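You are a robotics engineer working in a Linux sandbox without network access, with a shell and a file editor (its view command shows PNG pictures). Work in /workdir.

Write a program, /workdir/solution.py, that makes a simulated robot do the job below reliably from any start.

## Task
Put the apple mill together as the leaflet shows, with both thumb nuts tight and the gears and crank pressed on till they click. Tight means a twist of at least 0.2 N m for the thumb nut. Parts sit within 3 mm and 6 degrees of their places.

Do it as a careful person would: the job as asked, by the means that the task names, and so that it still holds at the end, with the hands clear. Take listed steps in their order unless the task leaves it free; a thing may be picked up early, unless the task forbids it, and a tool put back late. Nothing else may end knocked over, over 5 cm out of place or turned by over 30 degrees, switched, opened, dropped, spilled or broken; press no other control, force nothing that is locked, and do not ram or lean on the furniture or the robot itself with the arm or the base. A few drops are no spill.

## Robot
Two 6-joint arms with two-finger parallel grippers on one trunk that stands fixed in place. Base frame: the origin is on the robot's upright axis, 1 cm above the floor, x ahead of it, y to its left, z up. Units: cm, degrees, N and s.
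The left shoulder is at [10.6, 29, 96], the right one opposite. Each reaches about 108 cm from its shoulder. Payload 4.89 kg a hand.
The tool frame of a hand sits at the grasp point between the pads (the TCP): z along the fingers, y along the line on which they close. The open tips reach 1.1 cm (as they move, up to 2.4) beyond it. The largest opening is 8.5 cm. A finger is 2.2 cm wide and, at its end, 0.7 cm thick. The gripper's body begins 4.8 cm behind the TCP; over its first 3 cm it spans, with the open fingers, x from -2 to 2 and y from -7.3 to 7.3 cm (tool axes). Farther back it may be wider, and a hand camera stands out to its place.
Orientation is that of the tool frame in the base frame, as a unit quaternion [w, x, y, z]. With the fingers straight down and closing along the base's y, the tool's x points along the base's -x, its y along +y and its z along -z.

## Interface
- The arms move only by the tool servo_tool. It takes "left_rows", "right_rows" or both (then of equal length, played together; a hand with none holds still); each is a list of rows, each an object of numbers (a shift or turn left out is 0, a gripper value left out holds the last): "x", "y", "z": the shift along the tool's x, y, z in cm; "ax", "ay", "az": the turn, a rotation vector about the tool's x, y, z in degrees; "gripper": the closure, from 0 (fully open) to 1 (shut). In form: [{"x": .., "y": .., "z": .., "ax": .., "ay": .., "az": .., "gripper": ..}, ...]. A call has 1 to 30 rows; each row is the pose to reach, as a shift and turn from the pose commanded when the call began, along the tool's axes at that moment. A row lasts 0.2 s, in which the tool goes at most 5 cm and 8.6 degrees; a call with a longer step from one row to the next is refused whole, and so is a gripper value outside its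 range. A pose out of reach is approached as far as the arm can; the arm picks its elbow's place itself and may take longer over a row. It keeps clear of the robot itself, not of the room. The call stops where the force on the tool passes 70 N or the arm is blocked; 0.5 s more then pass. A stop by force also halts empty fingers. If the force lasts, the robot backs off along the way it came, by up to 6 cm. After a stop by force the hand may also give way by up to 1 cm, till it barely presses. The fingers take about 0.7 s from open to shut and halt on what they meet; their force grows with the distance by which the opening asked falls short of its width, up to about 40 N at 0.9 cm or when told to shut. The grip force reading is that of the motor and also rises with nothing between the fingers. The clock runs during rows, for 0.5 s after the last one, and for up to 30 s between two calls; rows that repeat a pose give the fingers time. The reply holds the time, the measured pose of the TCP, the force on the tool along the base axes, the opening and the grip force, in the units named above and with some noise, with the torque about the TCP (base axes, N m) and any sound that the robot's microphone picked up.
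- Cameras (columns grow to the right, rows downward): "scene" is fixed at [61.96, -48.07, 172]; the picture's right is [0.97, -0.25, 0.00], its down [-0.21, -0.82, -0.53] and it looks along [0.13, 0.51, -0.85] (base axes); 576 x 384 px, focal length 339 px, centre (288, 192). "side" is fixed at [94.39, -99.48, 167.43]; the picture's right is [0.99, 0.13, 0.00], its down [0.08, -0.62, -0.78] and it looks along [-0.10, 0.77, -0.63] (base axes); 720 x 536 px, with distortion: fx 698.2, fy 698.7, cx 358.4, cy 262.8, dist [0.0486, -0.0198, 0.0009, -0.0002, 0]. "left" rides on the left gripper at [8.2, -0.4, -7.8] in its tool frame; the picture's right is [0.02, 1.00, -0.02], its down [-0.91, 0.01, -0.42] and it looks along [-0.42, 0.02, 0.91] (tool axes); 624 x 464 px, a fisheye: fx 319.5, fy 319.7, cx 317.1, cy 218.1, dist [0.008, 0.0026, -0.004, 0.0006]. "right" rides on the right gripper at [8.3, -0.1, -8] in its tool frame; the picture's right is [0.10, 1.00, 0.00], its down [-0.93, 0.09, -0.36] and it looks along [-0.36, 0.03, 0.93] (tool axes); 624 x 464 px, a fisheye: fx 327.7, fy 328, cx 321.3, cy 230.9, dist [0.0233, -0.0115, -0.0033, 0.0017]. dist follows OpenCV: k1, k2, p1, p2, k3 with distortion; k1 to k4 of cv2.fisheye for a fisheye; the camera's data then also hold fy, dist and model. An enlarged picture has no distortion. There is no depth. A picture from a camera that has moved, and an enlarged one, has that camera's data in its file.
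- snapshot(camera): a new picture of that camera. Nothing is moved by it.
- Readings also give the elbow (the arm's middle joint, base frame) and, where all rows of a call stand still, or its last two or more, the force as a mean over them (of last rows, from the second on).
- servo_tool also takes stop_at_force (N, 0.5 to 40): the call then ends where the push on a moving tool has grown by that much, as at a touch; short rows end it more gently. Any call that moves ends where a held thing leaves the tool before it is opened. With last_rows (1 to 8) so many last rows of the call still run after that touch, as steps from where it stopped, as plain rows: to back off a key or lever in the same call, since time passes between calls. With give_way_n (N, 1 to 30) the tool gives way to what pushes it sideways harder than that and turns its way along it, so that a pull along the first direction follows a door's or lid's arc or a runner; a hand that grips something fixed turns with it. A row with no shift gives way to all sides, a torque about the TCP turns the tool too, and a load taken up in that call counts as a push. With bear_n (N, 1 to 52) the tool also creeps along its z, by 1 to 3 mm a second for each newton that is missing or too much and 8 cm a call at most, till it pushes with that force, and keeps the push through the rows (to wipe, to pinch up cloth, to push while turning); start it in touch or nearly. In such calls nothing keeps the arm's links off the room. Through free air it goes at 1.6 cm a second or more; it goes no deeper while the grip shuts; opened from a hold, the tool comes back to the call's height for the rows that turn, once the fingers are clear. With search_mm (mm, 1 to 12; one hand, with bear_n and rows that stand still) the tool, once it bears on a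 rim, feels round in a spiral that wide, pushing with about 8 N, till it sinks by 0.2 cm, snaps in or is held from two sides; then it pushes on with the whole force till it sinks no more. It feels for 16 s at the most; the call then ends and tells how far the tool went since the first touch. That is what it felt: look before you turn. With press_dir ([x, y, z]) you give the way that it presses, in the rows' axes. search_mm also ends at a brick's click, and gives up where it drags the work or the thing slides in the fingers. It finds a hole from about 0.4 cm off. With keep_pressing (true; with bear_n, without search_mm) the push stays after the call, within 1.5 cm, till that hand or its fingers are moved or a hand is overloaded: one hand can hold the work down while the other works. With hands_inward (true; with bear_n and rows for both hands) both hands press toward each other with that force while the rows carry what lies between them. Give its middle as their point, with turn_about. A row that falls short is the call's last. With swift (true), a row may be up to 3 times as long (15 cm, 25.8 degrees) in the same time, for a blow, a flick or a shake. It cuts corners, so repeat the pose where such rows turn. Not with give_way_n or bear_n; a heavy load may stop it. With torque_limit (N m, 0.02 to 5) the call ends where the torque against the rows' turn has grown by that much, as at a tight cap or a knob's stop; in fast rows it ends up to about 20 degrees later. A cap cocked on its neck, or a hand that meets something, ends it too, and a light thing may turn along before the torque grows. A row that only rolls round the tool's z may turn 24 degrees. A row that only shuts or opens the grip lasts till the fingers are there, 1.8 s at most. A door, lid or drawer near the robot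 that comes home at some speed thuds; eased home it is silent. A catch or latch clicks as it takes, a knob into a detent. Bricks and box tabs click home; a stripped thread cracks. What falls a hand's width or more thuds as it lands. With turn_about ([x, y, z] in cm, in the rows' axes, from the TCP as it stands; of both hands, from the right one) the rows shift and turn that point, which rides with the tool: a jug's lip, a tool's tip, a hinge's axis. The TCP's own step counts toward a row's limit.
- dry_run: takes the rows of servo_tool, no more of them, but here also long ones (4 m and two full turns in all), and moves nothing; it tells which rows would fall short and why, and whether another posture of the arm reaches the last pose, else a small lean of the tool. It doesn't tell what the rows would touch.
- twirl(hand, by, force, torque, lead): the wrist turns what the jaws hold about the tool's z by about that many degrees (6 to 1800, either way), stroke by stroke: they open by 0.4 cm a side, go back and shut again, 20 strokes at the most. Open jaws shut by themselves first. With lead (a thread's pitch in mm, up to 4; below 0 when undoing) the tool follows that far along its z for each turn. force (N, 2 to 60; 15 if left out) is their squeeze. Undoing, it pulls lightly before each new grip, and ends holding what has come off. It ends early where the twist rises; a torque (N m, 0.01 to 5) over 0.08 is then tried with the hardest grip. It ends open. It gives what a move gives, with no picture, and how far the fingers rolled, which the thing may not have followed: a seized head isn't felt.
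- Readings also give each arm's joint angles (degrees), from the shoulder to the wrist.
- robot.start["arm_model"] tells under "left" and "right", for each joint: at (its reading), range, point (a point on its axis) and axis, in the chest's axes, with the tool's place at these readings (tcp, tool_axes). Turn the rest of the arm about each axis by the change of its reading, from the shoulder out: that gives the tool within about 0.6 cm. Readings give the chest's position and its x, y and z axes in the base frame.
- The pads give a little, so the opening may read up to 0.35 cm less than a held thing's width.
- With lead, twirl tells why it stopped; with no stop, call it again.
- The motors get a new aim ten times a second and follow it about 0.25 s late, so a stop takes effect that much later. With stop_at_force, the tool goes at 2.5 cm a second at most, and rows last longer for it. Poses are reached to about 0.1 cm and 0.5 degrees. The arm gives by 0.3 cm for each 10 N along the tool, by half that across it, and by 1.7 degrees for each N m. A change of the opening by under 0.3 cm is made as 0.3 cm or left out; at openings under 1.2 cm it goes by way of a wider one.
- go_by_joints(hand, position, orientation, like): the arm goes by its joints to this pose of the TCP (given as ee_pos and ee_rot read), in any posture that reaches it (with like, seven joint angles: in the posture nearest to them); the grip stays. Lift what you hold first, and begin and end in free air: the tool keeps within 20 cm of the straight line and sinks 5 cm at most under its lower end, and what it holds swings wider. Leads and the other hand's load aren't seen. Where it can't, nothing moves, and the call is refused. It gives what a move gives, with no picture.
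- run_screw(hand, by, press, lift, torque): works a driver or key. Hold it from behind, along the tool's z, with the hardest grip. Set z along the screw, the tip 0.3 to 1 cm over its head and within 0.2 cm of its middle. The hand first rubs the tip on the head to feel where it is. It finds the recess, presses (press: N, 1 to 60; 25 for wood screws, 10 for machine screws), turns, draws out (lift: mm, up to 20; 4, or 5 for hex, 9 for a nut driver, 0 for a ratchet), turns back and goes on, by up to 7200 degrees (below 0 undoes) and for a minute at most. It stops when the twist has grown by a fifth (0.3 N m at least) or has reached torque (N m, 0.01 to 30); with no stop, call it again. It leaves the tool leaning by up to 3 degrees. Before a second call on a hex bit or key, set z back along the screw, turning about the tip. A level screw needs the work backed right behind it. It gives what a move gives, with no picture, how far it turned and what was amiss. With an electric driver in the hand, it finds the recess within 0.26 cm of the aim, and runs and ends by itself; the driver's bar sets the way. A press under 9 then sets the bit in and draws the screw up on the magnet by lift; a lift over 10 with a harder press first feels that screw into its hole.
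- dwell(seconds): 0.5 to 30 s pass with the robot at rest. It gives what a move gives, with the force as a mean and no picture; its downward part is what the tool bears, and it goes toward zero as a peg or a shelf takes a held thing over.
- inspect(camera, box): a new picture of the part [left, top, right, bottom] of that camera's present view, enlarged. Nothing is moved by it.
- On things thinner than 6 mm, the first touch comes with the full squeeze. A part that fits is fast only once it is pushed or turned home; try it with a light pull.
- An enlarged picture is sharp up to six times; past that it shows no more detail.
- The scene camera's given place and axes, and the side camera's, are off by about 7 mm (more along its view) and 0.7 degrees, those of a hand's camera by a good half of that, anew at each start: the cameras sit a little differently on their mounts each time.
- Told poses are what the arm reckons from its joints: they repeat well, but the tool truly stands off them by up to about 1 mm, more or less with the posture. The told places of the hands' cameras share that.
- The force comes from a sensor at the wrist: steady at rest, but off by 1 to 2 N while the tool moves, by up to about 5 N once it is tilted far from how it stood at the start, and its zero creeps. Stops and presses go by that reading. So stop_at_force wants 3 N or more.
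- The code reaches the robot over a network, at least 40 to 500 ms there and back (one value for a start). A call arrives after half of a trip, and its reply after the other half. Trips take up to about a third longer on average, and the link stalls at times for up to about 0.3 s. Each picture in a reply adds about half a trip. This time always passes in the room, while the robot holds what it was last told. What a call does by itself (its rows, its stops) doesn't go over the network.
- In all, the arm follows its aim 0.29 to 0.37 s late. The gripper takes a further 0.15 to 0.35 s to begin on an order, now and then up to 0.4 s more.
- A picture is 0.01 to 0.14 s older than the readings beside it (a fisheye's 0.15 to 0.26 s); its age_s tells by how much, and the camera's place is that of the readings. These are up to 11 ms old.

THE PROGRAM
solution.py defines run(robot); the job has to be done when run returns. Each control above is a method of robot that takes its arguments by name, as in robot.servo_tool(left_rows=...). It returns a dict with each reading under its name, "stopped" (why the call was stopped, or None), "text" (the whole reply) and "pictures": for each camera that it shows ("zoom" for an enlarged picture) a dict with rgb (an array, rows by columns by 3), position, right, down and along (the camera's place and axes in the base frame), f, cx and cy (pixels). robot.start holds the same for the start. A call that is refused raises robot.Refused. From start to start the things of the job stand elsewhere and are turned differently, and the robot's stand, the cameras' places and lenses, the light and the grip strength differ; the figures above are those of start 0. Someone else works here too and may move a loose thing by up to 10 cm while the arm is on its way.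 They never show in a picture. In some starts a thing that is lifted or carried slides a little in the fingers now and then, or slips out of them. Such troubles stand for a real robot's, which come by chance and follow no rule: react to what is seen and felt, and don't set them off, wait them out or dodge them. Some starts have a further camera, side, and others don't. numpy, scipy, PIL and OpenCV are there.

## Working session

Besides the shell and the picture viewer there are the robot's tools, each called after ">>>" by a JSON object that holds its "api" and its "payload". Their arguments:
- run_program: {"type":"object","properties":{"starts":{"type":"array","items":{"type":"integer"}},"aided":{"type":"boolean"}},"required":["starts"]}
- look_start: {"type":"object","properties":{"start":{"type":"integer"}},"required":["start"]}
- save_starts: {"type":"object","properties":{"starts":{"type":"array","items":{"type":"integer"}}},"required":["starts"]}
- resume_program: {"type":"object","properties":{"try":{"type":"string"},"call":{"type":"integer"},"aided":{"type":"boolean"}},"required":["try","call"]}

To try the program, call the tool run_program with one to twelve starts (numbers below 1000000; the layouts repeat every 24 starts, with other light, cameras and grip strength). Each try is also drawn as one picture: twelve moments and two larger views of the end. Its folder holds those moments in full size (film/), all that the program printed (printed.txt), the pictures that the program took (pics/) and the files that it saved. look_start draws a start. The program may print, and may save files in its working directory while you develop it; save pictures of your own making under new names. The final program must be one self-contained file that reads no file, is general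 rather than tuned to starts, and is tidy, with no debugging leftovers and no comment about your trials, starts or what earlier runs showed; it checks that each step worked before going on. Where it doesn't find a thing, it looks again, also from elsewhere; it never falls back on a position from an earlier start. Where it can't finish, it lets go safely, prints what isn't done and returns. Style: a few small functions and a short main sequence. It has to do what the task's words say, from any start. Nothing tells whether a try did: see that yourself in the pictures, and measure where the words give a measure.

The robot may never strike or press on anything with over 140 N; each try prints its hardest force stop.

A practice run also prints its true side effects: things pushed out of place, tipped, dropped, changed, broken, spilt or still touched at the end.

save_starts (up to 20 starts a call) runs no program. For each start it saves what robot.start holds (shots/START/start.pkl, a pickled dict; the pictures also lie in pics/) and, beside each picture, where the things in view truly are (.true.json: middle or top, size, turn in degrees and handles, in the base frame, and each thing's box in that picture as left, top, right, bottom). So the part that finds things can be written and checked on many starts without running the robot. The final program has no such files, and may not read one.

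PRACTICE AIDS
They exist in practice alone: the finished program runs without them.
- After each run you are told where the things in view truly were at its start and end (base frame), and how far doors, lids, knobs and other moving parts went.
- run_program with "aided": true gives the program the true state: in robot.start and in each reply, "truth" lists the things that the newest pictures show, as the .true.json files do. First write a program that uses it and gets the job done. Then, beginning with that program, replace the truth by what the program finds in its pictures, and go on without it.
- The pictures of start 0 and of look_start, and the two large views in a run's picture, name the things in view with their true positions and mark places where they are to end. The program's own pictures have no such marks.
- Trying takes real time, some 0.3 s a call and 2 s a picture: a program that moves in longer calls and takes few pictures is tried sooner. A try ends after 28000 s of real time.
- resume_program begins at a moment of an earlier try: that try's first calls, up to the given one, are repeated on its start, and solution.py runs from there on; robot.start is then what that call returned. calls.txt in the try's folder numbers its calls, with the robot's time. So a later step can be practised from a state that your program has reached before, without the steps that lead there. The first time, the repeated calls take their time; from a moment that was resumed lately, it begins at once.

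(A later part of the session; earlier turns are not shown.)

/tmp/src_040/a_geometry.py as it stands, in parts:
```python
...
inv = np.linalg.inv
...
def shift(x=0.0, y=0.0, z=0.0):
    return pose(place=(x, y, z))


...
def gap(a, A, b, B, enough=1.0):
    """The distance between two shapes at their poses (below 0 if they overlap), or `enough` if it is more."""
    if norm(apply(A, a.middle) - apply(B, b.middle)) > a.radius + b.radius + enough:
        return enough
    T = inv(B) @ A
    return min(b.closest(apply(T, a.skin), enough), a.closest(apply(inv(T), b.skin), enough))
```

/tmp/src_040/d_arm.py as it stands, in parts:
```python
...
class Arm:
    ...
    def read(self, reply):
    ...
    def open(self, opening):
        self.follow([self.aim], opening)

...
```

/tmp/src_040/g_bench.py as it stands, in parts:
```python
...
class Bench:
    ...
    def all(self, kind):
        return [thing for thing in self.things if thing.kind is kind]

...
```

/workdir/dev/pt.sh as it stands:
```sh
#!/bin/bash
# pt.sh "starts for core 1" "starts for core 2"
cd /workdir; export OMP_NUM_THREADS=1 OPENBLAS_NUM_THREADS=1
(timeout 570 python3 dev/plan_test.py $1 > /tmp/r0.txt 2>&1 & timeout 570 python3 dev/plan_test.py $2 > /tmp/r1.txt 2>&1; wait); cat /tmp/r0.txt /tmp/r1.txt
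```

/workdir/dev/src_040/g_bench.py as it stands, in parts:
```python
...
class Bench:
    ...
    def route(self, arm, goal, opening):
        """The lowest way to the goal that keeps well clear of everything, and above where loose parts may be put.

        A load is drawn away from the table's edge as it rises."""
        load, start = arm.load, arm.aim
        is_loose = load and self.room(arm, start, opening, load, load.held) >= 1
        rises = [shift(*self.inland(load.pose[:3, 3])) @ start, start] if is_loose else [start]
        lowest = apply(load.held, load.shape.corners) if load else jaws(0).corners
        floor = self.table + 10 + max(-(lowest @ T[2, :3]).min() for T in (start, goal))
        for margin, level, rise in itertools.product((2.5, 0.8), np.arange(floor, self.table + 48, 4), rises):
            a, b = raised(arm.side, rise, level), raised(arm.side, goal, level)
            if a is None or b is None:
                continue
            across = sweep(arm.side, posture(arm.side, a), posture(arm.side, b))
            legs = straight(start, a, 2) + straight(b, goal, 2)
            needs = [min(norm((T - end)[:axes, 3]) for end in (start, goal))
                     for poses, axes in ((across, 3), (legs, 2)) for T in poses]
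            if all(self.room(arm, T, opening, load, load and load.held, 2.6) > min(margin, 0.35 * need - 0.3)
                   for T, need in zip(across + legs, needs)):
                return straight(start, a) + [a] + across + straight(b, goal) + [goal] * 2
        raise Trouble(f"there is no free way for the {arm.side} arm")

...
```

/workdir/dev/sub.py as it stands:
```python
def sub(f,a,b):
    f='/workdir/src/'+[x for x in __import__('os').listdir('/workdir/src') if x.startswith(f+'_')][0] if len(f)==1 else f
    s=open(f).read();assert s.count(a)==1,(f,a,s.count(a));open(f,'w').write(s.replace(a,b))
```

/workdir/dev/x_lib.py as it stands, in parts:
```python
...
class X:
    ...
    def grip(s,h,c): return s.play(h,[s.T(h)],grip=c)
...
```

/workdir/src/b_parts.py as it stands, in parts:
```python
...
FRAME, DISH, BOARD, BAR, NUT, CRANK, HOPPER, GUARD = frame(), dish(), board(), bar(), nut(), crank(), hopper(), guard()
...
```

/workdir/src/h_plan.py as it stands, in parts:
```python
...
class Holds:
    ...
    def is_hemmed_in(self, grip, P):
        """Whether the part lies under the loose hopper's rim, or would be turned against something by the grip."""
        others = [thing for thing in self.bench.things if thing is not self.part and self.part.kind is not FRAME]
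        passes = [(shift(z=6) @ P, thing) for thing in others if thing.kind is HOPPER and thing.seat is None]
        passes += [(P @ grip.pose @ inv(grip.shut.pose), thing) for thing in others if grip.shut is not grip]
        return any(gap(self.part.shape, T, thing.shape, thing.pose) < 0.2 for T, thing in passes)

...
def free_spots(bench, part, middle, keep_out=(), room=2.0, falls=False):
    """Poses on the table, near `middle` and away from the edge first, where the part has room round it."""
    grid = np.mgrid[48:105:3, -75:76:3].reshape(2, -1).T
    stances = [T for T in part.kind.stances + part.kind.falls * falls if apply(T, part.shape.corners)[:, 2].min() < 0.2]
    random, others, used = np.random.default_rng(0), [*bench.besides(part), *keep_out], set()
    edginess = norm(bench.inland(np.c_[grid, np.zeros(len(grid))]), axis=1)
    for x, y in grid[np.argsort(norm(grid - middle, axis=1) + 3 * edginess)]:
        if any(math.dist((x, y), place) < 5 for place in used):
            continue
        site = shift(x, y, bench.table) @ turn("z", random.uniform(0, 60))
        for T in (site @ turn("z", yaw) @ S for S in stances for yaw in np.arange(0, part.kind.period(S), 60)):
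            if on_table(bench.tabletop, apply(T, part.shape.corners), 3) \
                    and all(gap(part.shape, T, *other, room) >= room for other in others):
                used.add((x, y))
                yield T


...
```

View /tmp/m.png

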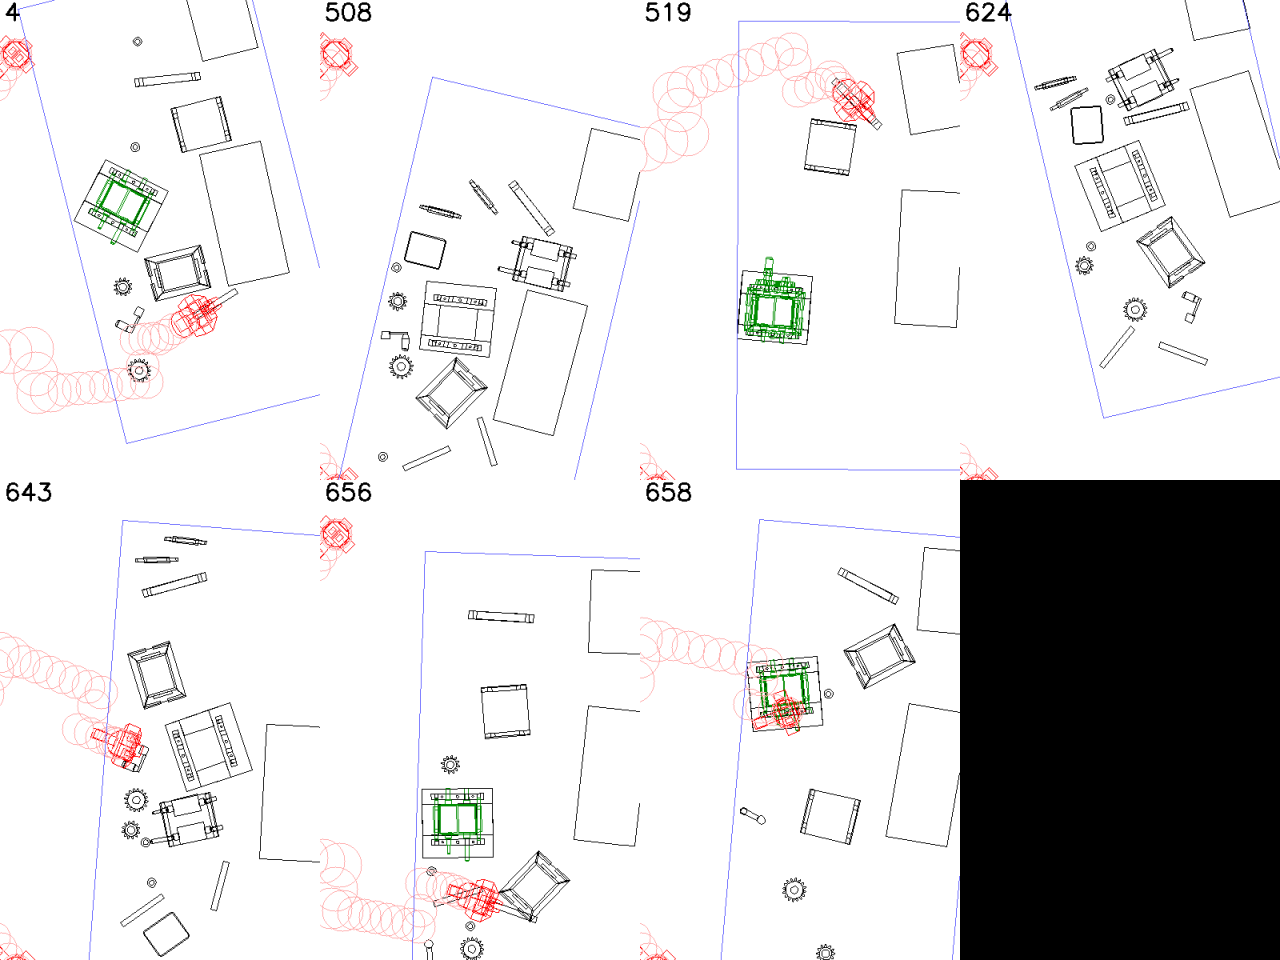

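```bash
cd /workdir && python3 - <<'EOF'
exec(open('dev/sub.py').read())
sub('h', '''        passes = [(shift(z=6) @ P, thing) for thing in others if thing.kind is HOPPER and thing.seat is None]
        passes += [(P @ grip.pose @ inv(grip.shut.pose), thing) for thing in others if grip.shut is not grip]
''', '''        gripped = P @ grip.pose @ inv(grip.shut.pose)
        passes = [(shift(z=6) @ gripped, thing) for thing in others if thing.kind is HOPPER and thing.seat is None]
        passes += [(gripped, thing) for thing in others if grip.shut is not grip]
''')
sub('h', '''                    and all(gap(part.shape, T, *other, room) >= room for other in others):
''', '''                    and all(gap(part.shape, shift(z=z) @ T, *other, room) >= room for z in (0, 5, 10) for other in others):
''')
sub('h', 'where the part has room round it.', 'where the part has room round and above it.')
sub('g', '''        A load is drawn away from the table's edge as it rises."""''', '''        A load is drawn away from the table's edge as it rises, or back along the tool from under an overhang."""''')
sub('g', '''        for margin, level, rise in itertools.product((2.5, 0.8), np.arange(floor, self.table + 48, 4), rises):
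''', '''        levels, backed = np.arange(floor, self.table + 48, 4), shift(*-16 * start[:2, 2]) @ start
        for margin, level, rise in [*itertools.product((2.5, 0.8), levels, rises), *((0.4, level, backed) for level in levels)]:
''')
EOF
dev/pt.sh "-d 4 519 0 1 2 3 5 6 7 8 9" "-d -m 656 10 11 12 13 14 15 16 17" | cut -c1-200
```

```text
4 [84. 19.] -75 -> [74. 23.] -28 disL0 nutL0 fraL0 disL0 rolL2 rolL4 boaL1 boaL1 barR3 barR31> barL3 nutL1 nutL1 geaR5 geaR6 craR17> craR6 hopL1 guaL0 ok 24 s
519 [87. 13.] -94 -> [ 77. -12.] 175 hopR1 craR0 nutL0 nutL0 fraL0 disL0 rolL0 rolL3 boaL4 boaL1 barR2 barR2 nutL1 nutL9> nutR2 geaL7 geaL6 craR28> craL18> craL6 hopR1 guaL23> guaL1 ok 31 s
0 [83. 11.] -84 -> [73.  5.] -162 hopR1 geaL0 fraL0 disL0 rolL0 rolL3 boaL1 boaL1 barR3 barR14> barR2 nutL8> nutL1 nutR1 geaL5 geaL6 hopR3 craR39> craL23> craL9 hopL1 guaL0 ok 40 s
1 [ 94. -18.] -14 -> [75. -8.] -16 craL0 hopR3 disR2 boaL0 boaR3 nutL1 fraR0 geaR6 fraR0 disR9> disL0 rolR0 rolR3 boaL1 boaR1 barR2 barR2 nutR1 nutL9> nutL1 geaR6 geaR6 craL24> craR6 hopR1 guaL0 ok 46
2 [ 87. -10.] -165 -> [ 79. -17.] -177 nutL0 fraL0 disR0 rolR0 rolR3 boaL6 boaL2 barR2 barR2 nutL8> nutR1 nutR1 hopR2 geaL5 geaL6 craR22> craL8 hopR1 guaL2 ok 16 s
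3 [73. 25.] -170 -> [72. 24.] -170 disL0 rolL0 rolL3 boaL1 boaL1 barL3 barR3 nutL1 nutL1 geaL5 geaL6 craR17> craL6 hopL1 guaL0 ok 14 s
5 [81. -4.] -98 -> [ 76. -12.] -23 hopR1 fraR0 disL0 rolL0 rolL4 boaL1 boaR2 barR2 barR5 nutR9> nutR2 nutR1 geaR5 geaR6 craR24> craL17> craR6 hopR1 guaL0 ok 21 s
6 [ 84. -11.] -98 -> [ 72. -10.] -151 disL0 geaR0 nutR0 fraR0 disL0 rolR0 rolR3 boaL1 boaL1 barR4 barR2 nutR1 nutR1 geaR12> geaL5 geaL6 craR13> craL6 hopL1 guaL0 ok 19 s
7 [ 91. -27.] -94 -> [ 78. -20.] -10 nutR0 fraR0 disR3 rolR0 rolR3 boaL2 boaR1 barR2 barR2 nutR1 nutR1 geaR5 geaR6 craR26> craL19> craR6 hopL2 guaL2 ok 16 s
8 [88. 20.] 96 -> [70.  5.] 3 craR0 hopL1 fraL1 disL0 rolL0 rolL4 boaL1 boaL1 barR2 barR3 nutR8> nutR1 nutL1 geaR5 geaR6 craR17> craR6 hopL1 guaL0 ok 23 s
9 [83. 16.] -81 -> [75. 18.] 10 nutL0 fraL0 disL0 rolL0 rolL3 boaL1 boaL1 barR5 barR4 nutR2 nutL1 geaR5 hopL2 geaR6 craR17> craR6 hopL1 guaL0 ok 12 s
656 [100.  -9.] -7 -> [ 78. -19.] 1 hopR1 craR0 fraR2 disR0 rolR1 rolL4 boaL2 boaL8 barR25> barR2 barR2 nutR1 nutR1 geaR5 geaR6 craR6 hopR1 guaL2 ok 23 s
10 [85. -8.] -92 -> [73.  6.] 0 disL0 nutR0 fraR0 disL0 rolR0 rolR3 boaL2 boaL3 barR3 barR3 nutR1 nutL1 geaR5 geaR6 craR25> craR18> craR6 hopL1 guaL0 ok 18 s
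11 [82. -8.] -81 -> [76. -0.] -36 disR0 fraL0 disR0 rolL0 rolL3 boaL1 boaL8> boaR1 barR2 barR3 nutR1 nutR8> nutL1 geaR5 geaR6 craR7 hopR1 guaL0 ok 16 s
12 [84. 10.] -81 -> [76. 19.] -37 disL0 fraL0 disL0 rolL0 rolL3 boaL1 boaL1 barR19> barR2 barR10> barL3 nutR1 nutL1 geaR7 geaR6 craR17> craR6 hopL1 guaL3 ok 30 s
13 [ 94. -30.] 90 -> [ 78. -27.] 3 geaL1 nutL0 fraR1 disR0 rolR0 rolR3 boaR2 boaR3 barR3 barR2 nutR1 nutL8> nutR1 geaR5 geaL13> geaR6 craR28> craL20> craR6 hopL1 guaL7 ok 22 s
14 [88. -0.] -94 -> [74. -4.] -2 craR1 nutL0 fraR0 disL0 rolL0 rolL3 boaL1 boaL2 barR2 barR3 nutL8> nutR1 nutL1 hopR1 geaR5 geaR6 craR33> craL23> craR7 hopR1 guaL0 ok 26 s
15 [83.  6.] -83 -> [71.  8.] 7 nutL0 fraL0 disL0 rolL0 rolL4 boaL1 boaL1 barR2 barR2 hopR1 nutR10> nutR1 nutL1 geaR5 geaR6 craR26> craR18> craR6 hopR1 guaL0 ok 23 s
16 [84. -1.] -5 -> [66.  1.] -7 disL0 fraR0 disL0 rolR0 rolR3 boaL1 boaL1 barR2 barR2 nutR1 nutR3 geaR7 geaR6 craR29> craR22> craR8 hopL1 guaL0 ok 29 s
17 [82. -5.] -88 -> [77. -1.] -36 disL0 nutL0 fraL0 disL0 rolR0 rolR4 boaL1 boaR4 barR2 barR3 nutR10> nutR1 nutL1 hopR4 geaR5 geaR6 craR22> craR8 hopR1 guaL0 ok 25 s
```

```bash
cd /workdir && python3 build.py final && python3 -c "import solution" && diff <(cat dev/src_040/j_main.py) src/j_main.py | head -70
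```

```text
2070 lines
2a3,5
> MOST_STEPS = 20
> 
> 
16a20,42
> def next_seat(bench):
>     return next((seat for seat in seats(bench)
>                  if not any(part.kind is seat.kind and apart(part.seat, seat.pose)[0] < 2 for part in bench.fitted())), None)
> 
> 
> def hopper_bars_guard(bench):
>     """Whether the guard lies where the hopper, once it is fitted, keeps the arms from it."""
>     bare = bench.imagine(bench.all(HOPPER))
>     topped = bare.imagine([], [Thing(HOPPER, bench.frame.pose @ shift(z=HOPPER_HEIGHT))])
>     return any(not can_take(topped, guard) and can_take(bare, guard) for guard in bench.all(GUARD))
> 
> 
> def mount_next(bench):
>     """Fits the next part, or moves the guard out from behind the mill; a hopper that is on comes off for that."""
>     seat = next_seat(bench)
>     if seat and seat.kind in (HOPPER, GUARD) and hopper_bars_guard(bench):
>         for part in bench.all(HOPPER) * (seat.kind is GUARD) + bench.all(GUARD):
>             part.seat = None
>             move_aside(bench, part)
>     elif seat:
>         mount(bench, seat)
> 
> 
22c48
< def persist(bench, step, *arguments):
---
> def persist(bench, step):
29c55
<             step(bench, *arguments)
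---
>             step(bench)
56c82,84
<     done = persist(bench, stand_frame) and all(persist(bench, mount, seat) for seat in seats(bench))
---
>     for step in [stand_frame] + [mount_next] * MOST_STEPS:
>         if not (persist(bench, step) and next_seat(bench)):
>             break
60c88
<     print("The mill is put together." if done else f"Not fitted: {', '.join(missing)}.")
---
>     print(f"Not fitted: {', '.join(missing)}." if missing else "The mill is put together.")
```

>>> {"api": "run_program", "payload": {"starts": [18,19,20,21,22,23]}}

```text
start 18: the program ran to its end; ended at 1409 s after 485 calls; force stops 0; side effects: none; picture: runs/044_start18/film.png
truly, at the start (base frame, cm): mill frame middle [78.7, -4.8, 81.1], turned -88.0 degrees; pulp dish middle [64.1, 15.1, 76.2], turned -93.0 degrees; long roller middle [84.3, -31.4, 77.9], turned -97.0 degrees; short roller middle [86.5, -22.6, 77.9], turned -97.0 degrees; scraper board middle [62.2, 25.0, 78.3], turned -74.0 degrees; bearing bar middle [93.0, -42.2, 74.5], turned 30.0 degrees; scraper board middle [67.5, 35.1, 78.3], turned -65.0 degrees; bearing bar middle [79.4, -50.7, 74.5], turned 8.0 degrees; hopper middle [84.2, 21.6, 78.2], turned 10.0 degrees; finger guard middle [86.3, 44.9, 75.0], turned -96.0 degrees; large gear middle [67.8, -41.2, 75.3], turned -1.0 degrees; small gear middle [66.5, -30.9, 75.3], turned 60.0 degrees; crank middle [61.4, -20.5, 75.1], turned -108.0 degrees; thumb nut middle [60.9, -50.2, 74.9], turned -1.0 degrees; thumb nut middle [80.9, 10.0, 74.9], turned 75.0 degrees; roller rest middle [86.5, -27.2, 76.0], turned -97.0 degrees
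truly, at the end (base frame, cm): mill frame middle [69.5, -8.5, 81.1], turned -165.0 degrees; pulp dish middle [69.9, -9.5, 77.6], turned -165.0 degrees; long roller middle [66.6, -8.8, 85.4], turned -165.0 degrees; short roller middle [72.5, -8.4, 85.4], turned -165.0 degrees; scraper board middle [63.5, -11.4, 86.3], turned -165.0 degrees; bearing bar middle [68.0, -2.8, 86.7], turned 15.0 degrees; scraper board middle [76.2, -8.0, 86.3], turned -165.0 degrees; bearing bar middle [71.7, -16.5, 86.7], turned 15.0 degrees; hopper middle [70.0, -9.7, 92.7], turned 15.0 degrees; finger guard middle [70.0, -9.8, 96.7], turned 15.0 degrees; large gear middle [64.5, -1.2, 85.4], turned -165.0 degrees; small gear middle [70.1, 0.3, 85.4], turned -165.0 degrees; crank middle [63.3, 3.0, 82.4], turned -165.0 degrees; thumb nut middle [71.7, -16.5, 88.3], turned 18.0 degrees; thumb nut middle [68.0, -2.8, 88.3], turned 5.0 degrees
Mishap: the fingers missed the crank.
The mill is put together.

start 19: the program ran to its end; ended at 1621 s after 515 calls; force stops 0; side effects: none; picture: runs/044_start19/film.png
truly, at the start (base frame, cm): mill frame middle [79.7, -16.0, 80.7], turned -113.0 degrees; pulp dish middle [72.9, 5.8, 75.8], turned -7.0 degrees; long roller middle [103.5, 21.6, 77.6], turned 65.0 degrees; short roller middle [98.6, 13.9, 77.6], turned 65.0 degrees; scraper board middle [74.3, 17.0, 77.9], turned -73.0 degrees; bearing bar middle [79.2, -52.8, 74.2], turned 4.0 degrees; scraper board middle [74.2, 25.3, 77.9], turned -78.0 degrees; bearing bar middle [89.0, -62.8, 74.2], turned -159.0 degrees; hopper middle [83.6, -41.5, 77.8], turned -8.0 degrees; finger guard middle [87.7, 33.5, 74.7], turned -105.0 degrees; large gear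 middle [63.4, -35.6, 75.0], turned -96.0 degrees; small gear middle [62.2, -25.7, 75.0], turned -166.0 degrees; crank middle [69.0, -62.4, 74.8], turned 57.0 degrees; thumb nut middle [97.3, -21.2, 74.6], turned 42.0 degrees; thumb nut middle [63.1, -45.8, 74.6], turned 115.0 degrees
truly, at the end (base frame, cm): mill frame middle [73.8, -18.6, 80.7], turned -145.0 degrees; pulp dish middle [74.5, -19.6, 77.2], turned 35.0 degrees; long roller middle [71.1, -20.0, 85.1], turned -145.0 degrees; short roller middle [76.5, -17.6, 85.1], turned -144.0 degrees; scraper board middle [69.1, -23.5, 85.9], turned -144.0 degrees; bearing bar middle [70.4, -13.9, 86.3], turned -145.0 degrees; scraper board middle [79.8, -15.8, 85.9], turned -144.0 degrees; bearing bar middle [78.6, -25.4, 86.3], turned -145.0 degrees; hopper middle [74.4, -19.6, 92.3], turned -144.0 degrees; finger guard middle [74.4, -19.6, 96.4], turned -144.0 degrees; large gear middle [66.6, -13.6, 85.1], turned 35.0 degrees; small gear middle [71.2, -10.2, 85.1], turned -144.0 degrees; crank middle [64.0, -10.1, 82.1], turned -145.0 degrees; thumb nut middle [70.4, -13.9, 87.9], turned -24.0 degrees; thumb nut middle [78.6, -25.4, 87.9], turned 152.0 degrees
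Mishap: the crank is not where it was.
The mill is put together.

start 20: the program ran to its end; ended at 1249 s after 400 calls; force stops 0; side effects: none; picture: runs/044_start20/film.png
truly, at the start (base frame, cm): mill frame middle [84.2, 4.4, 81.7], turned -94.0 degrees; pulp dish middle [65.5, 17.7, 76.8], turned -99.0 degrees; long roller middle [82.5, -23.9, 78.5], turned -97.0 degrees; short roller middle [84.7, -15.1, 78.5], turned -97.0 degrees; scraper board middle [71.7, 31.2, 78.9], turned -54.0 degrees; bearing bar middle [88.8, -32.2, 75.2], turned 23.0 degrees; scraper board middle [67.0, 41.9, 78.9], turned -88.0 degrees; bearing bar middle [77.2, -40.3, 75.2], turned 90.0 degrees; hopper middle [97.0, 33.5, 78.8], turned 88.0 degrees; finger guard middle [80.7, 49.2, 75.7], turned -177.0 degrees; large gear middle [61.1, -11.0, 76.0], turned -32.0 degrees; small gear middle [66.8, -23.3, 76.0], turned 13.0 degrees; crank middle [70.3, -33.4, 75.8], turned 68.0 degrees; thumb nut middle [79.4, 21.2, 75.6], turned -80.0 degrees; thumb nut middle [62.7, 2.1, 75.6], turned 71.0 degrees
truly, at the end (base frame, cm): mill frame middle [76.2, 12.0, 81.7], turned -149.0 degrees; pulp dish middle [76.9, 11.1, 78.2], turned -149.0 degrees; long roller middle [73.5, 10.8, 86.0], turned -149.0 degrees; short roller middle [78.9, 12.9, 86.0], turned -149.0 degrees; scraper board middle [71.2, 7.5, 86.9], turned -149.0 degrees; bearing bar middle [73.1, 17.0, 87.3], turned 32.0 degrees; scraper board middle [82.4, 14.3, 86.9], turned -149.0 degrees; bearing bar middle [80.6, 4.9, 87.3], turned -149.0 degrees; hopper middle [76.8, 11.0, 93.3], turned 31.0 degrees; finger guard middle [76.8, 11.0, 97.4], turned -149.0 degrees; large gear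 middle [69.4, 17.5, 86.0], turned 31.0 degrees; small gear middle [74.2, 20.6, 86.0], turned -149.0 degrees; crank middle [67.0, 21.1, 83.0], turned -149.0 degrees; thumb nut middle [73.1, 17.0, 88.9], turned -57.0 degrees; thumb nut middle [80.5, 4.9, 88.9], turned 114.0 degrees
The mill is put together.

start 21: the program ran to its end; ended at 1241 s after 405 calls; force stops 0; side effects: none; picture: runs/044_start21/film.png
truly, at the start (base frame, cm): mill frame middle [80.6, 20.6, 80.8], turned -77.0 degrees; pulp dish middle [58.6, 34.4, 75.9], turned -75.0 degrees; long roller middle [80.9, 45.0, 77.6], turned -7.0 degrees; short roller middle [72.0, 47.2, 77.6], turned -7.0 degrees; scraper board middle [60.4, 44.0, 78.0], turned -69.0 degrees; bearing bar middle [99.0, -12.1, 74.3], turned 15.0 degrees; scraper board middle [57.0, 47.6, 78.0], turned -77.0 degrees; bearing bar middle [88.2, -29.3, 74.3], turned 141.0 degrees; hopper middle [88.4, -3.6, 77.9], turned 17.0 degrees; finger guard middle [56.9, 63.6, 74.8], turned -47.0 degrees; large gear middle [69.4, -11.8, 75.1], turned -156.0 degrees; small gear middle [77.0, -28.9, 75.1], turned 108.0 degrees; crank middle [100.6, -21.7, 74.9], turned 117.0 degrees; thumb nut middle [55.9, 19.1, 74.7], turned -176.0 degrees; thumb nut middle [73.9, -3.3, 74.7], turned 20.0 degrees; roller rest middle [76.7, 47.2, 75.8], turned -7.0 degrees
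truly, at the end (base frame, cm): mill frame middle [73.3, 15.3, 80.8], turned -169.0 degrees; pulp dish middle [73.6, 14.0, 77.3], turned -169.0 degrees; long roller middle [70.4, 15.1, 85.1], turned -169.0 degrees; short roller middle [76.3, 15.1, 85.1], turned -169.0 degrees; scraper board middle [67.1, 12.7, 86.0], turned -169.0 degrees; bearing bar middle [72.1, 21.0, 86.4], turned 12.0 degrees; scraper board middle [80.0, 15.3, 86.0], turned -169.0 degrees; bearing bar middle [74.9, 7.1, 86.4], turned -169.0 degrees; hopper middle [73.6, 14.0, 92.4], turned 11.0 degrees; finger guard middle [73.5, 13.9, 96.5], turned -169.0 degrees; large gear middle [68.8, 22.8, 85.1], turned 11.0 degrees; small gear middle [74.5, 24.0, 85.1], turned -169.0 degrees; crank middle [67.9, 27.1, 82.1], turned -169.0 degrees; thumb nut middle [72.1, 21.0, 88.0], turned -163.0 degrees; thumb nut middle [74.9, 7.1, 88.0], turned 42.0 degrees
The mill is put together.

start 22: the program ran to its end; ended at 1474 s after 496 calls; force stops 0; side effects: none; picture: runs/044_start22/film.png
truly, at the start (base frame, cm): mill frame middle [82.2, -0.5, 81.1], turned -82.0 degrees; pulp dish middle [63.6, 20.3, 76.2], turned -103.0 degrees; long roller middle [85.7, -26.9, 77.9], turned -98.0 degrees; short roller middle [88.1, -18.1, 77.9], turned -98.0 degrees; scraper board middle [65.7, 28.9, 78.3], turned -96.0 degrees; bearing bar middle [90.4, -36.0, 74.6], turned 10.0 degrees; scraper board middle [67.9, 37.3, 78.3], turned -98.0 degrees; bearing bar middle [87.8, -44.9, 74.6], turned -153.0 degrees; hopper middle [86.8, 24.4, 78.2], turned -1.0 degrees; finger guard middle [81.0, 45.8, 75.1], turned 91.0 degrees; large gear middle [63.9, -3.3, 75.4], turned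 70.0 degrees; small gear middle [61.4, -16.8, 75.4], turned -28.0 degrees; crank middle [65.5, -32.7, 75.2], turned -120.0 degrees; thumb nut middle [57.2, -3.6, 75.0], turned 62.0 degrees; thumb nut middle [60.7, -50.0, 75.0], turned -28.0 degrees; roller rest middle [88.0, -22.7, 76.1], turned -98.0 degrees
truly, at the end (base frame, cm): mill frame middle [70.9, 6.5, 81.1], turned -30.0 degrees; pulp dish middle [71.5, 7.6, 77.6], turned -30.0 degrees; long roller middle [73.2, 4.8, 85.4], turned -30.0 degrees; short roller middle [68.8, 8.6, 85.4], turned -30.0 degrees; scraper board middle [77.3, 4.4, 86.3], turned -30.0 degrees; bearing bar middle [75.1, 13.8, 86.7], turned -30.0 degrees; scraper board middle [65.8, 10.9, 86.3], turned -30.0 degrees; bearing bar middle [68.0, 1.5, 86.7], turned 150.0 degrees; hopper middle [71.5, 7.7, 92.7], turned -29.0 degrees; finger guard middle [71.6, 7.7, 96.8], turned -29.0 degrees; large gear middle [69.3, -2.1, 85.4], turned -30.0 degrees; small gear middle [64.3, 0.7, 85.4], turned -30.0 degrees; crank middle [67.2, -5.9, 82.4], turned -30.0 degrees; thumb nut middle [75.0, 13.8, 88.3], turned -23.0 degrees; thumb nut middle [68.0, 1.4, 88.3], turned 7.0 degrees
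Mishap: the bearing bar slipped out of the fingers.
Mishap: the crank slipped out of the fingers.
The mill is put together.

start 23: the program ran to its end; ended at 1719 s after 552 calls; force stops 0; side effects: none; picture: runs/044_start23/film.png
truly, at the start (base frame, cm): mill frame middle [89.0, -25.8, 81.0], turned -94.0 degrees; pulp dish middle [79.3, -2.5, 76.1], turned -107.0 degrees; long roller middle [91.8, -51.4, 77.9], turned -113.0 degrees; short roller middle [96.4, -43.6, 77.9], turned -113.0 degrees; scraper board middle [80.3, 8.2, 78.2], turned -109.0 degrees; bearing bar middle [84.7, -60.0, 74.5], turned 2.0 degrees; scraper board middle [83.2, 11.0, 78.2], turned -107.0 degrees; bearing bar middle [87.5, -75.8, 74.5], turned -38.0 degrees; hopper middle [99.0, -1.5, 78.1], turned -94.0 degrees; finger guard middle [105.2, 24.9, 75.0], turned -109.0 degrees; large gear middle [67.1, -33.6, 75.3], turned 116.0 degrees; small gear middle [75.3, -40.6, 75.3], turned -7.0 degrees; crank middle [68.9, -68.8, 75.1], turned 165.0 degrees; thumb nut middle [69.2, -26.3, 74.9], turned -8.0 degrees; thumb nut middle [86.3, -6.4, 74.9], turned -104.0 degrees
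truly, at the end (base frame, cm): mill frame middle [78.1, -19.7, 81.0], turned -11.0 degrees; pulp dish middle [78.4, -18.6, 77.5], turned 169.0 degrees; long roller middle [80.9, -20.7, 85.4], turned -11.0 degrees; short roller middle [75.4, -18.6, 85.4], turned -11.0 degrees; scraper board middle [84.8, -19.8, 86.2], turned -11.0 degrees; bearing bar middle [79.8, -11.6, 86.6], turned -11.0 degrees; scraper board middle [71.9, -17.2, 86.2], turned -11.0 degrees; bearing bar middle [77.0, -25.4, 86.6], turned -11.0 degrees; hopper middle [78.3, -18.5, 92.6], turned 169.0 degrees; finger guard middle [78.4, -18.6, 96.7], turned 169.0 degrees; large gear middle [79.3, -28.4, 85.4], turned 169.0 degrees; small gear middle [73.7, -27.5, 85.4], turned -11.0 degrees; crank middle [78.5, -32.7, 82.4], turned -11.0 degrees; thumb nut middle [79.7, -11.6, 88.2], turned 27.0 degrees; thumb nut middle [77.0, -25.5, 88.2], turned -137.0 degrees
Mishap: the fingers missed the small gear.
The mill is put together.
```

```bash
cd /workdir; ls; wc -l solution.py; md5sum solution.py; ls runs | tail -12; cat dev/judge.py | head -60
```

```text
build.py
dev
mont.py
pics
runs
shots
show.py
solution.py
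src
start0
2070 solution.py
cf32a112dd190a91c431b103d71a58c4  solution.py
042_start36
042_start39
042_start40
043_start39
043_start40
043_start60
044_start18
044_start19
044_start20
044_start21
044_start22
044_start23
# judge.py RUN...: each part's true offset from its seat, from the last truths in the shots (aided runs), or from pasted text on stdin
import sys,re,glob,pickle,numpy as np
def seatmid():
    return {'pulp dish':[(0,0,3.675)],'long roller':[(2.9,-1.6,11.47)],'short roller':[(-2.9,-.55,11.47)],'scraper board':[(6.6,0,12.375),(-6.6,0,12.375)],'bearing bar':[(0,7.1,12.75),(0,-7.1,12.75)],
    'thumb nut':[(0,7.1,14.35),(0,-7.1,14.35)],'hopper':[(0,0,18.75)],'finger guard':[(0,0,22.8)],'large gear':[(2.9,-9.55,11.47)],'small gear':[(-2.9,-9.55,11.47)],'crank':[(2.9,-13.9,8.47)]}
for l in sys.stdin:
    T=[(m[1],np.array(eval(m[2])),float(m[3])) for m in re.finditer(r'([a-z][a-z ]+) middle (\[.*?\]), turned (-?[\d.]+)',l)]
    if not T: continue
    _,c,y=T[0];a=np.radians(y);R=np.array([[np.cos(a),-np.sin(a),0],[np.sin(a),np.cos(a),0],[0,0,1]]);out=[]
    for n,p,yaw in T[1:]:
        if n in seatmid():
            q=(p-c)@R+(0,-1.25,7.15);e=min((q-s for s in seatmid()[n]),key=np.linalg.norm);out.append((round(float(np.linalg.norm(e)),2),n,e.round(2).tolist(),round((yaw-y+90)%180-90)))
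    print(l.split(':')[0],len(out),sorted(out)[::-1][:3],'turn',max(abs(o[3]) for o in out if 'nut' not in o[1] and 'gear' not in o[1]))
```

>>> {"api": "run_program", "payload": {"starts": [156,172,168,178,158,177]}}

```text
start 156: the program ran to its end; ended at 1415 s after 471 calls; force stops 0; side effects: none; picture: runs/045_start156/film.png
truly, at the start (base frame, cm): mill frame middle [82.3, 10.1, 81.0], turned -81.0 degrees; pulp dish middle [73.0, 30.3, 76.1], turned -75.0 degrees; long roller middle [90.2, 47.0, 77.8], turned 110.0 degrees; short roller middle [92.3, 38.1, 77.8], turned 110.0 degrees; scraper board middle [64.9, 39.6, 78.2], turned -92.0 degrees; bearing bar middle [74.5, -39.3, 74.4], turned -100.0 degrees; scraper board middle [62.3, 45.0, 78.2], turned -81.0 degrees; bearing bar middle [98.4, -39.9, 74.4], turned -98.0 degrees; hopper middle [93.4, -12.0, 78.1], turned 9.0 degrees; finger guard middle [94.0, 30.0, 74.9], turned 6.0 degrees; large gear middle [85.3, -32.7, 75.2], turned 90.0 degrees; small gear middle [99.9, 7.1, 75.2], turned -77.0 degrees; crank middle [74.3, -23.4, 75.0], turned 24.0 degrees; thumb nut middle [63.8, 1.4, 74.8], turned 54.0 degrees; thumb nut middle [75.6, -6.1, 74.8], turned 70.0 degrees
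truly, at the end (base frame, cm): mill frame middle [75.9, 17.0, 81.0], turned -44.0 degrees; pulp dish middle [76.9, 17.8, 77.5], turned -44.0 degrees; long roller middle [77.7, 14.7, 85.3], turned -44.0 degrees; short roller middle [74.4, 19.5, 85.3], turned -44.0 degrees; scraper board middle [81.6, 13.3, 86.2], turned -44.0 degrees; bearing bar middle [81.7, 23.0, 86.6], turned -44.0 degrees; scraper board middle [72.0, 22.4, 86.2], turned -44.0 degrees; bearing bar middle [71.9, 12.7, 86.6], turned -44.0 degrees; hopper middle [76.8, 17.8, 92.6], turned -43.0 degrees; finger guard middle [76.8, 17.8, 96.6], turned -43.0 degrees; large gear middle [72.3, 9.0, 85.3], turned -44.0 degrees; small gear middle [68.1, 13.0, 85.3], turned 136.0 degrees; crank middle [69.3, 5.8, 82.3], turned -44.0 degrees; thumb nut middle [81.7, 23.0, 88.2], turned 23.0 degrees; thumb nut middle [71.8, 12.7, 88.2], turned 27.0 degrees
Mishap: the small gear slipped out of the fingers.
The mill is put together.

start 172: the program ran to its end; ended at 1424 s after 480 calls; force stops 0; side effects: none; picture: runs/045_start172/film.png
truly, at the start (base frame, cm): mill frame middle [83.2, 18.7, 80.6], turned -75.0 degrees; pulp dish middle [62.3, 34.6, 75.7], turned 9.0 degrees; long roller middle [97.3, 41.3, 77.4], turned -76.0 degrees; short roller middle [96.2, 50.3, 77.4], turned -76.0 degrees; scraper board middle [60.6, 44.7, 77.8], turned -70.0 degrees; bearing bar middle [102.2, -9.9, 74.0], turned 2.0 degrees; scraper board middle [70.7, 54.5, 77.8], turned -77.0 degrees; bearing bar middle [93.3, -22.6, 74.0], turned 153.0 degrees; hopper middle [90.6, -0.4, 77.7], turned 14.0 degrees; finger guard middle [87.3, 60.2, 74.5], turned 6.0 degrees; large gear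 middle [78.5, -30.8, 74.8], turned -159.0 degrees; small gear middle [73.4, -4.7, 74.8], turned 139.0 degrees; crank middle [75.5, -14.4, 74.6], turned -28.0 degrees; thumb nut middle [77.3, 39.0, 74.4], turned 156.0 degrees; thumb nut middle [68.3, 20.4, 74.4], turned -102.0 degrees
truly, at the end (base frame, cm): mill frame middle [73.1, 20.6, 80.6], turned -31.0 degrees; pulp dish middle [73.8, 21.6, 77.1], turned 149.0 degrees; long roller middle [75.4, 18.7, 84.9], turned -31.0 degrees; short roller middle [71.0, 22.7, 84.9], turned -31.0 degrees; scraper board middle [79.4, 18.3, 85.8], turned -31.0 degrees; bearing bar middle [77.4, 27.8, 86.2], turned -31.0 degrees; scraper board middle [68.1, 25.1, 85.8], turned -31.0 degrees; bearing bar middle [70.1, 15.6, 86.2], turned 149.0 degrees; hopper middle [73.8, 21.6, 92.2], turned -31.0 degrees; finger guard middle [73.8, 21.7, 96.2], turned -31.0 degrees; large gear middle [71.4, 12.0, 84.9], turned -31.0 degrees; small gear middle [66.3, 15.0, 84.9], turned -31.0 degrees; crank middle [69.1, 8.3, 81.9], turned -31.0 degrees; thumb nut middle [70.1, 15.6, 87.8], turned -15.0 degrees
Mishap: the pulp dish slipped out of the fingers.
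Mishap: the large gear slipped out of the fingers.
The mill is put together.

start 168: the program ran to its end; ended at 1555 s after 482 calls; force stops 0; side effects: none; picture: runs/045_start168/film.png
truly, at the start (base frame, cm): mill frame middle [82.0, 11.0, 80.1], turned -84.0 degrees; pulp dish middle [72.5, 29.6, 75.3], turned 100.0 degrees; long roller middle [91.0, 36.8, 77.0], turned -7.0 degrees; short roller middle [82.2, 39.0, 77.0], turned -7.0 degrees; scraper board middle [63.9, 40.7, 77.4], turned -68.0 degrees; bearing bar middle [87.6, -20.6, 73.6], turned 5.0 degrees; scraper board middle [63.4, 48.4, 77.4], turned -61.0 degrees; bearing bar middle [82.4, -30.9, 73.6], turned -130.0 degrees; hopper middle [88.5, -8.5, 77.3], turned -179.0 degrees; finger guard middle [67.0, 57.9, 74.1], turned 174.0 degrees; large gear middle [66.5, -18.3, 74.4], turned 68.0 degrees; small gear middle [64.6, 1.3, 74.4], turned 30.0 degrees; crank middle [109.4, -26.3, 74.2], turned -128.0 degrees; thumb nut middle [61.9, 21.4, 74.0], turned -86.0 degrees; thumb nut middle [70.4, -34.7, 74.0], turned 68.0 degrees
truly, at the end (base frame, cm): mill frame middle [72.9, 5.7, 80.1], turned -160.0 degrees; pulp dish middle [73.4, 4.6, 76.7], turned 20.0 degrees; long roller middle [70.0, 5.1, 84.5], turned -160.0 degrees; short roller middle [75.8, 6.0, 84.5], turned -160.0 degrees; scraper board middle [67.0, 2.3, 85.4], turned -160.0 degrees; bearing bar middle [70.9, 11.3, 85.8], turned 20.0 degrees; scraper board middle [79.5, 6.7, 85.4], turned -160.0 degrees; bearing bar middle [75.8, -2.1, 85.8], turned -160.0 degrees; hopper middle [73.1, 4.5, 91.8], turned -160.0 degrees; finger guard middle [73.0, 4.5, 95.8], turned -160.0 degrees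; large gear middle [67.3, 12.5, 84.5], turned -160.0 degrees; small gear middle [72.7, 14.5, 84.5], turned -160.0 degrees; crank middle [65.7, 16.5, 81.5], turned -160.0 degrees; thumb nut middle [70.9, 11.2, 87.4], turned -10.0 degrees; thumb nut middle [75.7, -2.2, 87.4], turned 163.0 degrees
Mishap: the fingers missed the thumb nut.
The mill is put together.

start 178: the program ran to its end; ended at 1371 s after 411 calls; force stops 0; side effects: none; picture: runs/045_start178/film.png
truly, at the start (base frame, cm): mill frame middle [83.5, -8.4, 82.0], turned -92.0 degrees; pulp dish middle [77.2, 11.5, 77.2], turned 23.0 degrees; long roller middle [87.5, -34.4, 78.9], turned -100.0 degrees; short roller middle [90.2, -25.7, 78.9], turned -100.0 degrees; scraper board middle [70.9, 18.7, 79.3], turned -82.0 degrees; bearing bar middle [64.2, -41.8, 75.5], turned -97.0 degrees; scraper board middle [74.2, 26.9, 79.3], turned -84.0 degrees; bearing bar middle [96.7, -53.5, 75.5], turned -76.0 degrees; hopper middle [102.9, 18.9, 79.2], turned 60.0 degrees; finger guard middle [94.6, 41.2, 76.0], turned 36.0 degrees; large gear middle [67.4, -13.9, 76.3], turned -98.0 degrees; small gear middle [71.1, -34.8, 76.3], turned -93.0 degrees; crank middle [80.4, -51.3, 76.1], turned 162.0 degrees; thumb nut middle [64.6, -28.2, 75.9], turned 122.0 degrees; thumb nut middle [63.5, -2.1, 75.9], turned -32.0 degrees; roller rest middle [89.9, -30.3, 77.0], turned -100.0 degrees
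truly, at the end (base frame, cm): mill frame middle [74.7, 5.2, 82.0], turned -3.0 degrees; pulp dish middle [74.7, 6.4, 78.6], turned -3.0 degrees; long roller middle [77.6, 4.7, 86.4], turned -3.0 degrees; short roller middle [71.8, 6.1, 86.4], turned -3.0 degrees; scraper board middle [81.3, 6.1, 87.3], turned 177.0 degrees; bearing bar middle [75.1, 13.6, 87.7], turned -3.0 degrees; scraper board middle [68.1, 6.8, 87.3], turned -3.0 degrees; bearing bar middle [74.4, -0.6, 87.7], turned 177.0 degrees; hopper middle [74.7, 6.5, 93.7], turned -4.0 degrees; finger guard middle [74.7, 6.5, 97.7], turned -4.0 degrees; large gear middle [77.2, -3.2, 86.4], turned 177.0 degrees; small gear middle [71.4, -2.9, 86.4], turned -3.0 degrees; crank middle [77.1, -7.5, 83.4], turned -3.0 degrees; thumb nut middle [75.0, 13.6, 89.3], turned -142.0 degrees; thumb nut middle [74.4, -0.6, 89.3], turned -50.0 degrees
The mill is put together.

start 158: the program ran to its end; ended at 1438 s after 450 calls; force stops 0; side effects: none; picture: runs/045_start158/film.png
truly, at the start (base frame, cm): mill frame middle [87.1, 0.0, 81.4], turned -94.0 degrees; pulp dish middle [68.7, 16.2, 76.5], turned -67.0 degrees; long roller middle [94.6, 24.6, 78.3], turned 15.0 degrees; short roller middle [85.6, 23.4, 78.3], turned 15.0 degrees; scraper board middle [72.3, 29.0, 78.6], turned -70.0 degrees; bearing bar middle [87.4, -38.4, 74.9], turned 21.0 degrees; scraper board middle [71.9, 34.2, 78.6], turned -88.0 degrees; bearing bar middle [73.1, -47.6, 74.9], turned 179.0 degrees; hopper middle [93.4, -25.2, 78.5], turned 169.0 degrees; finger guard middle [74.9, 46.4, 75.4], turned -9.0 degrees; large gear middle [106.1, -38.4, 75.7], turned 4.0 degrees; small gear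 middle [75.7, -31.4, 75.7], turned -35.0 degrees; crank middle [75.1, -23.4, 75.5], turned -149.0 degrees; thumb nut middle [76.7, 17.6, 75.3], turned 43.0 degrees; thumb nut middle [64.8, -9.1, 75.3], turned 49.0 degrees
truly, at the end (base frame, cm): mill frame middle [75.3, -7.6, 81.4], turned -18.0 degrees; pulp dish middle [75.7, -6.4, 77.9], turned 161.0 degrees; long roller middle [77.9, -8.9, 85.8], turned -18.0 degrees; short roller middle [72.8, -6.0, 85.7], turned -18.0 degrees; scraper board middle [81.9, -8.4, 86.6], turned -18.0 degrees; bearing bar middle [78.0, 0.4, 87.0], turned -18.0 degrees; scraper board middle [69.4, -4.3, 86.6], turned -18.0 degrees; bearing bar middle [73.5, -13.1, 87.0], turned 161.0 degrees; hopper middle [75.7, -6.3, 93.0], turned 161.0 degrees; finger guard middle [75.6, -6.2, 97.1], turned -19.0 degrees; large gear middle [75.5, -16.4, 85.7], turned 162.0 degrees; small gear middle [69.9, -14.5, 85.7], turned 162.0 degrees; crank middle [74.2, -20.5, 82.8], turned -18.0 degrees; thumb nut middle [73.4, -13.1, 88.6], turned 35.0 degrees; thumb nut middle [77.9, 0.3, 88.6], turned 24.0 degrees
The mill is put together.

start 177: the program ran to its end; ended at 1644 s after 582 calls; force stops 0; side effects: none; picture: runs/045_start177/film.png
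truly, at the start (base frame, cm): mill frame middle [82.0, 15.7, 81.8], turned -81.0 degrees; pulp dish middle [70.6, 33.5, 77.0], turned -151.0 degrees; long roller middle [97.2, 39.1, 78.7], turned -47.0 degrees; short roller middle [91.9, 46.4, 78.7], turned -47.0 degrees; scraper board middle [66.8, 42.2, 79.1], turned -65.0 degrees; bearing bar middle [104.2, -28.6, 75.3], turned 156.0 degrees; scraper board middle [68.7, 50.5, 79.1], turned -86.0 degrees; bearing bar middle [101.6, -18.8, 75.3], turned 25.0 degrees; hopper middle [99.3, -3.7, 79.0], turned 22.0 degrees; finger guard middle [79.5, 65.6, 75.8], turned -62.0 degrees; large gear middle [87.7, -24.9, 76.1], turned 9.0 degrees; small gear middle [79.9, -8.0, 76.1], turned -57.0 degrees; crank middle [77.4, -33.9, 75.9], turned 49.0 degrees; thumb nut middle [65.1, 10.1, 75.7], turned -35.0 degrees; thumb nut middle [77.0, -17.3, 75.7], turned 73.0 degrees
truly, at the end (base frame, cm): mill frame middle [74.8, 14.4, 81.8], turned 4.0 degrees; pulp dish middle [74.8, 15.6, 78.4], turned -175.0 degrees; long roller middle [77.7, 14.3, 86.2], turned 4.0 degrees; short roller middle [71.8, 14.9, 86.2], turned 5.0 degrees; scraper board middle [68.1, 15.1, 87.1], turned 4.0 degrees; bearing bar middle [75.3, 8.6, 87.5], turned -176.0 degrees; scraper board middle [81.3, 16.2, 87.1], turned 4.0 degrees; bearing bar middle [74.1, 22.8, 87.5], turned 4.0 degrees; hopper middle [74.7, 15.7, 93.5], turned 4.0 degrees; finger guard middle [74.6, 15.7, 97.5], turned 4.0 degrees; large gear middle [78.3, 6.4, 86.2], turned 4.0 degrees; small gear middle [72.6, 5.9, 86.2], turned -175.0 degrees; crank middle [78.7, 2.1, 83.2], turned 4.0 degrees; thumb nut middle [74.1, 22.7, 89.1], turned 135.0 degrees; thumb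 nut middle [75.2, 8.6, 89.1], turned 154.0 degrees
Mishap: the fingers missed the pulp dish.
Mishap: the pulp dish doesn't sit in its place.
Mishap: the thumb nut slipped out of the fingers.
Mishap: the finger guard slipped out of the fingers.
The mill is put together.
```

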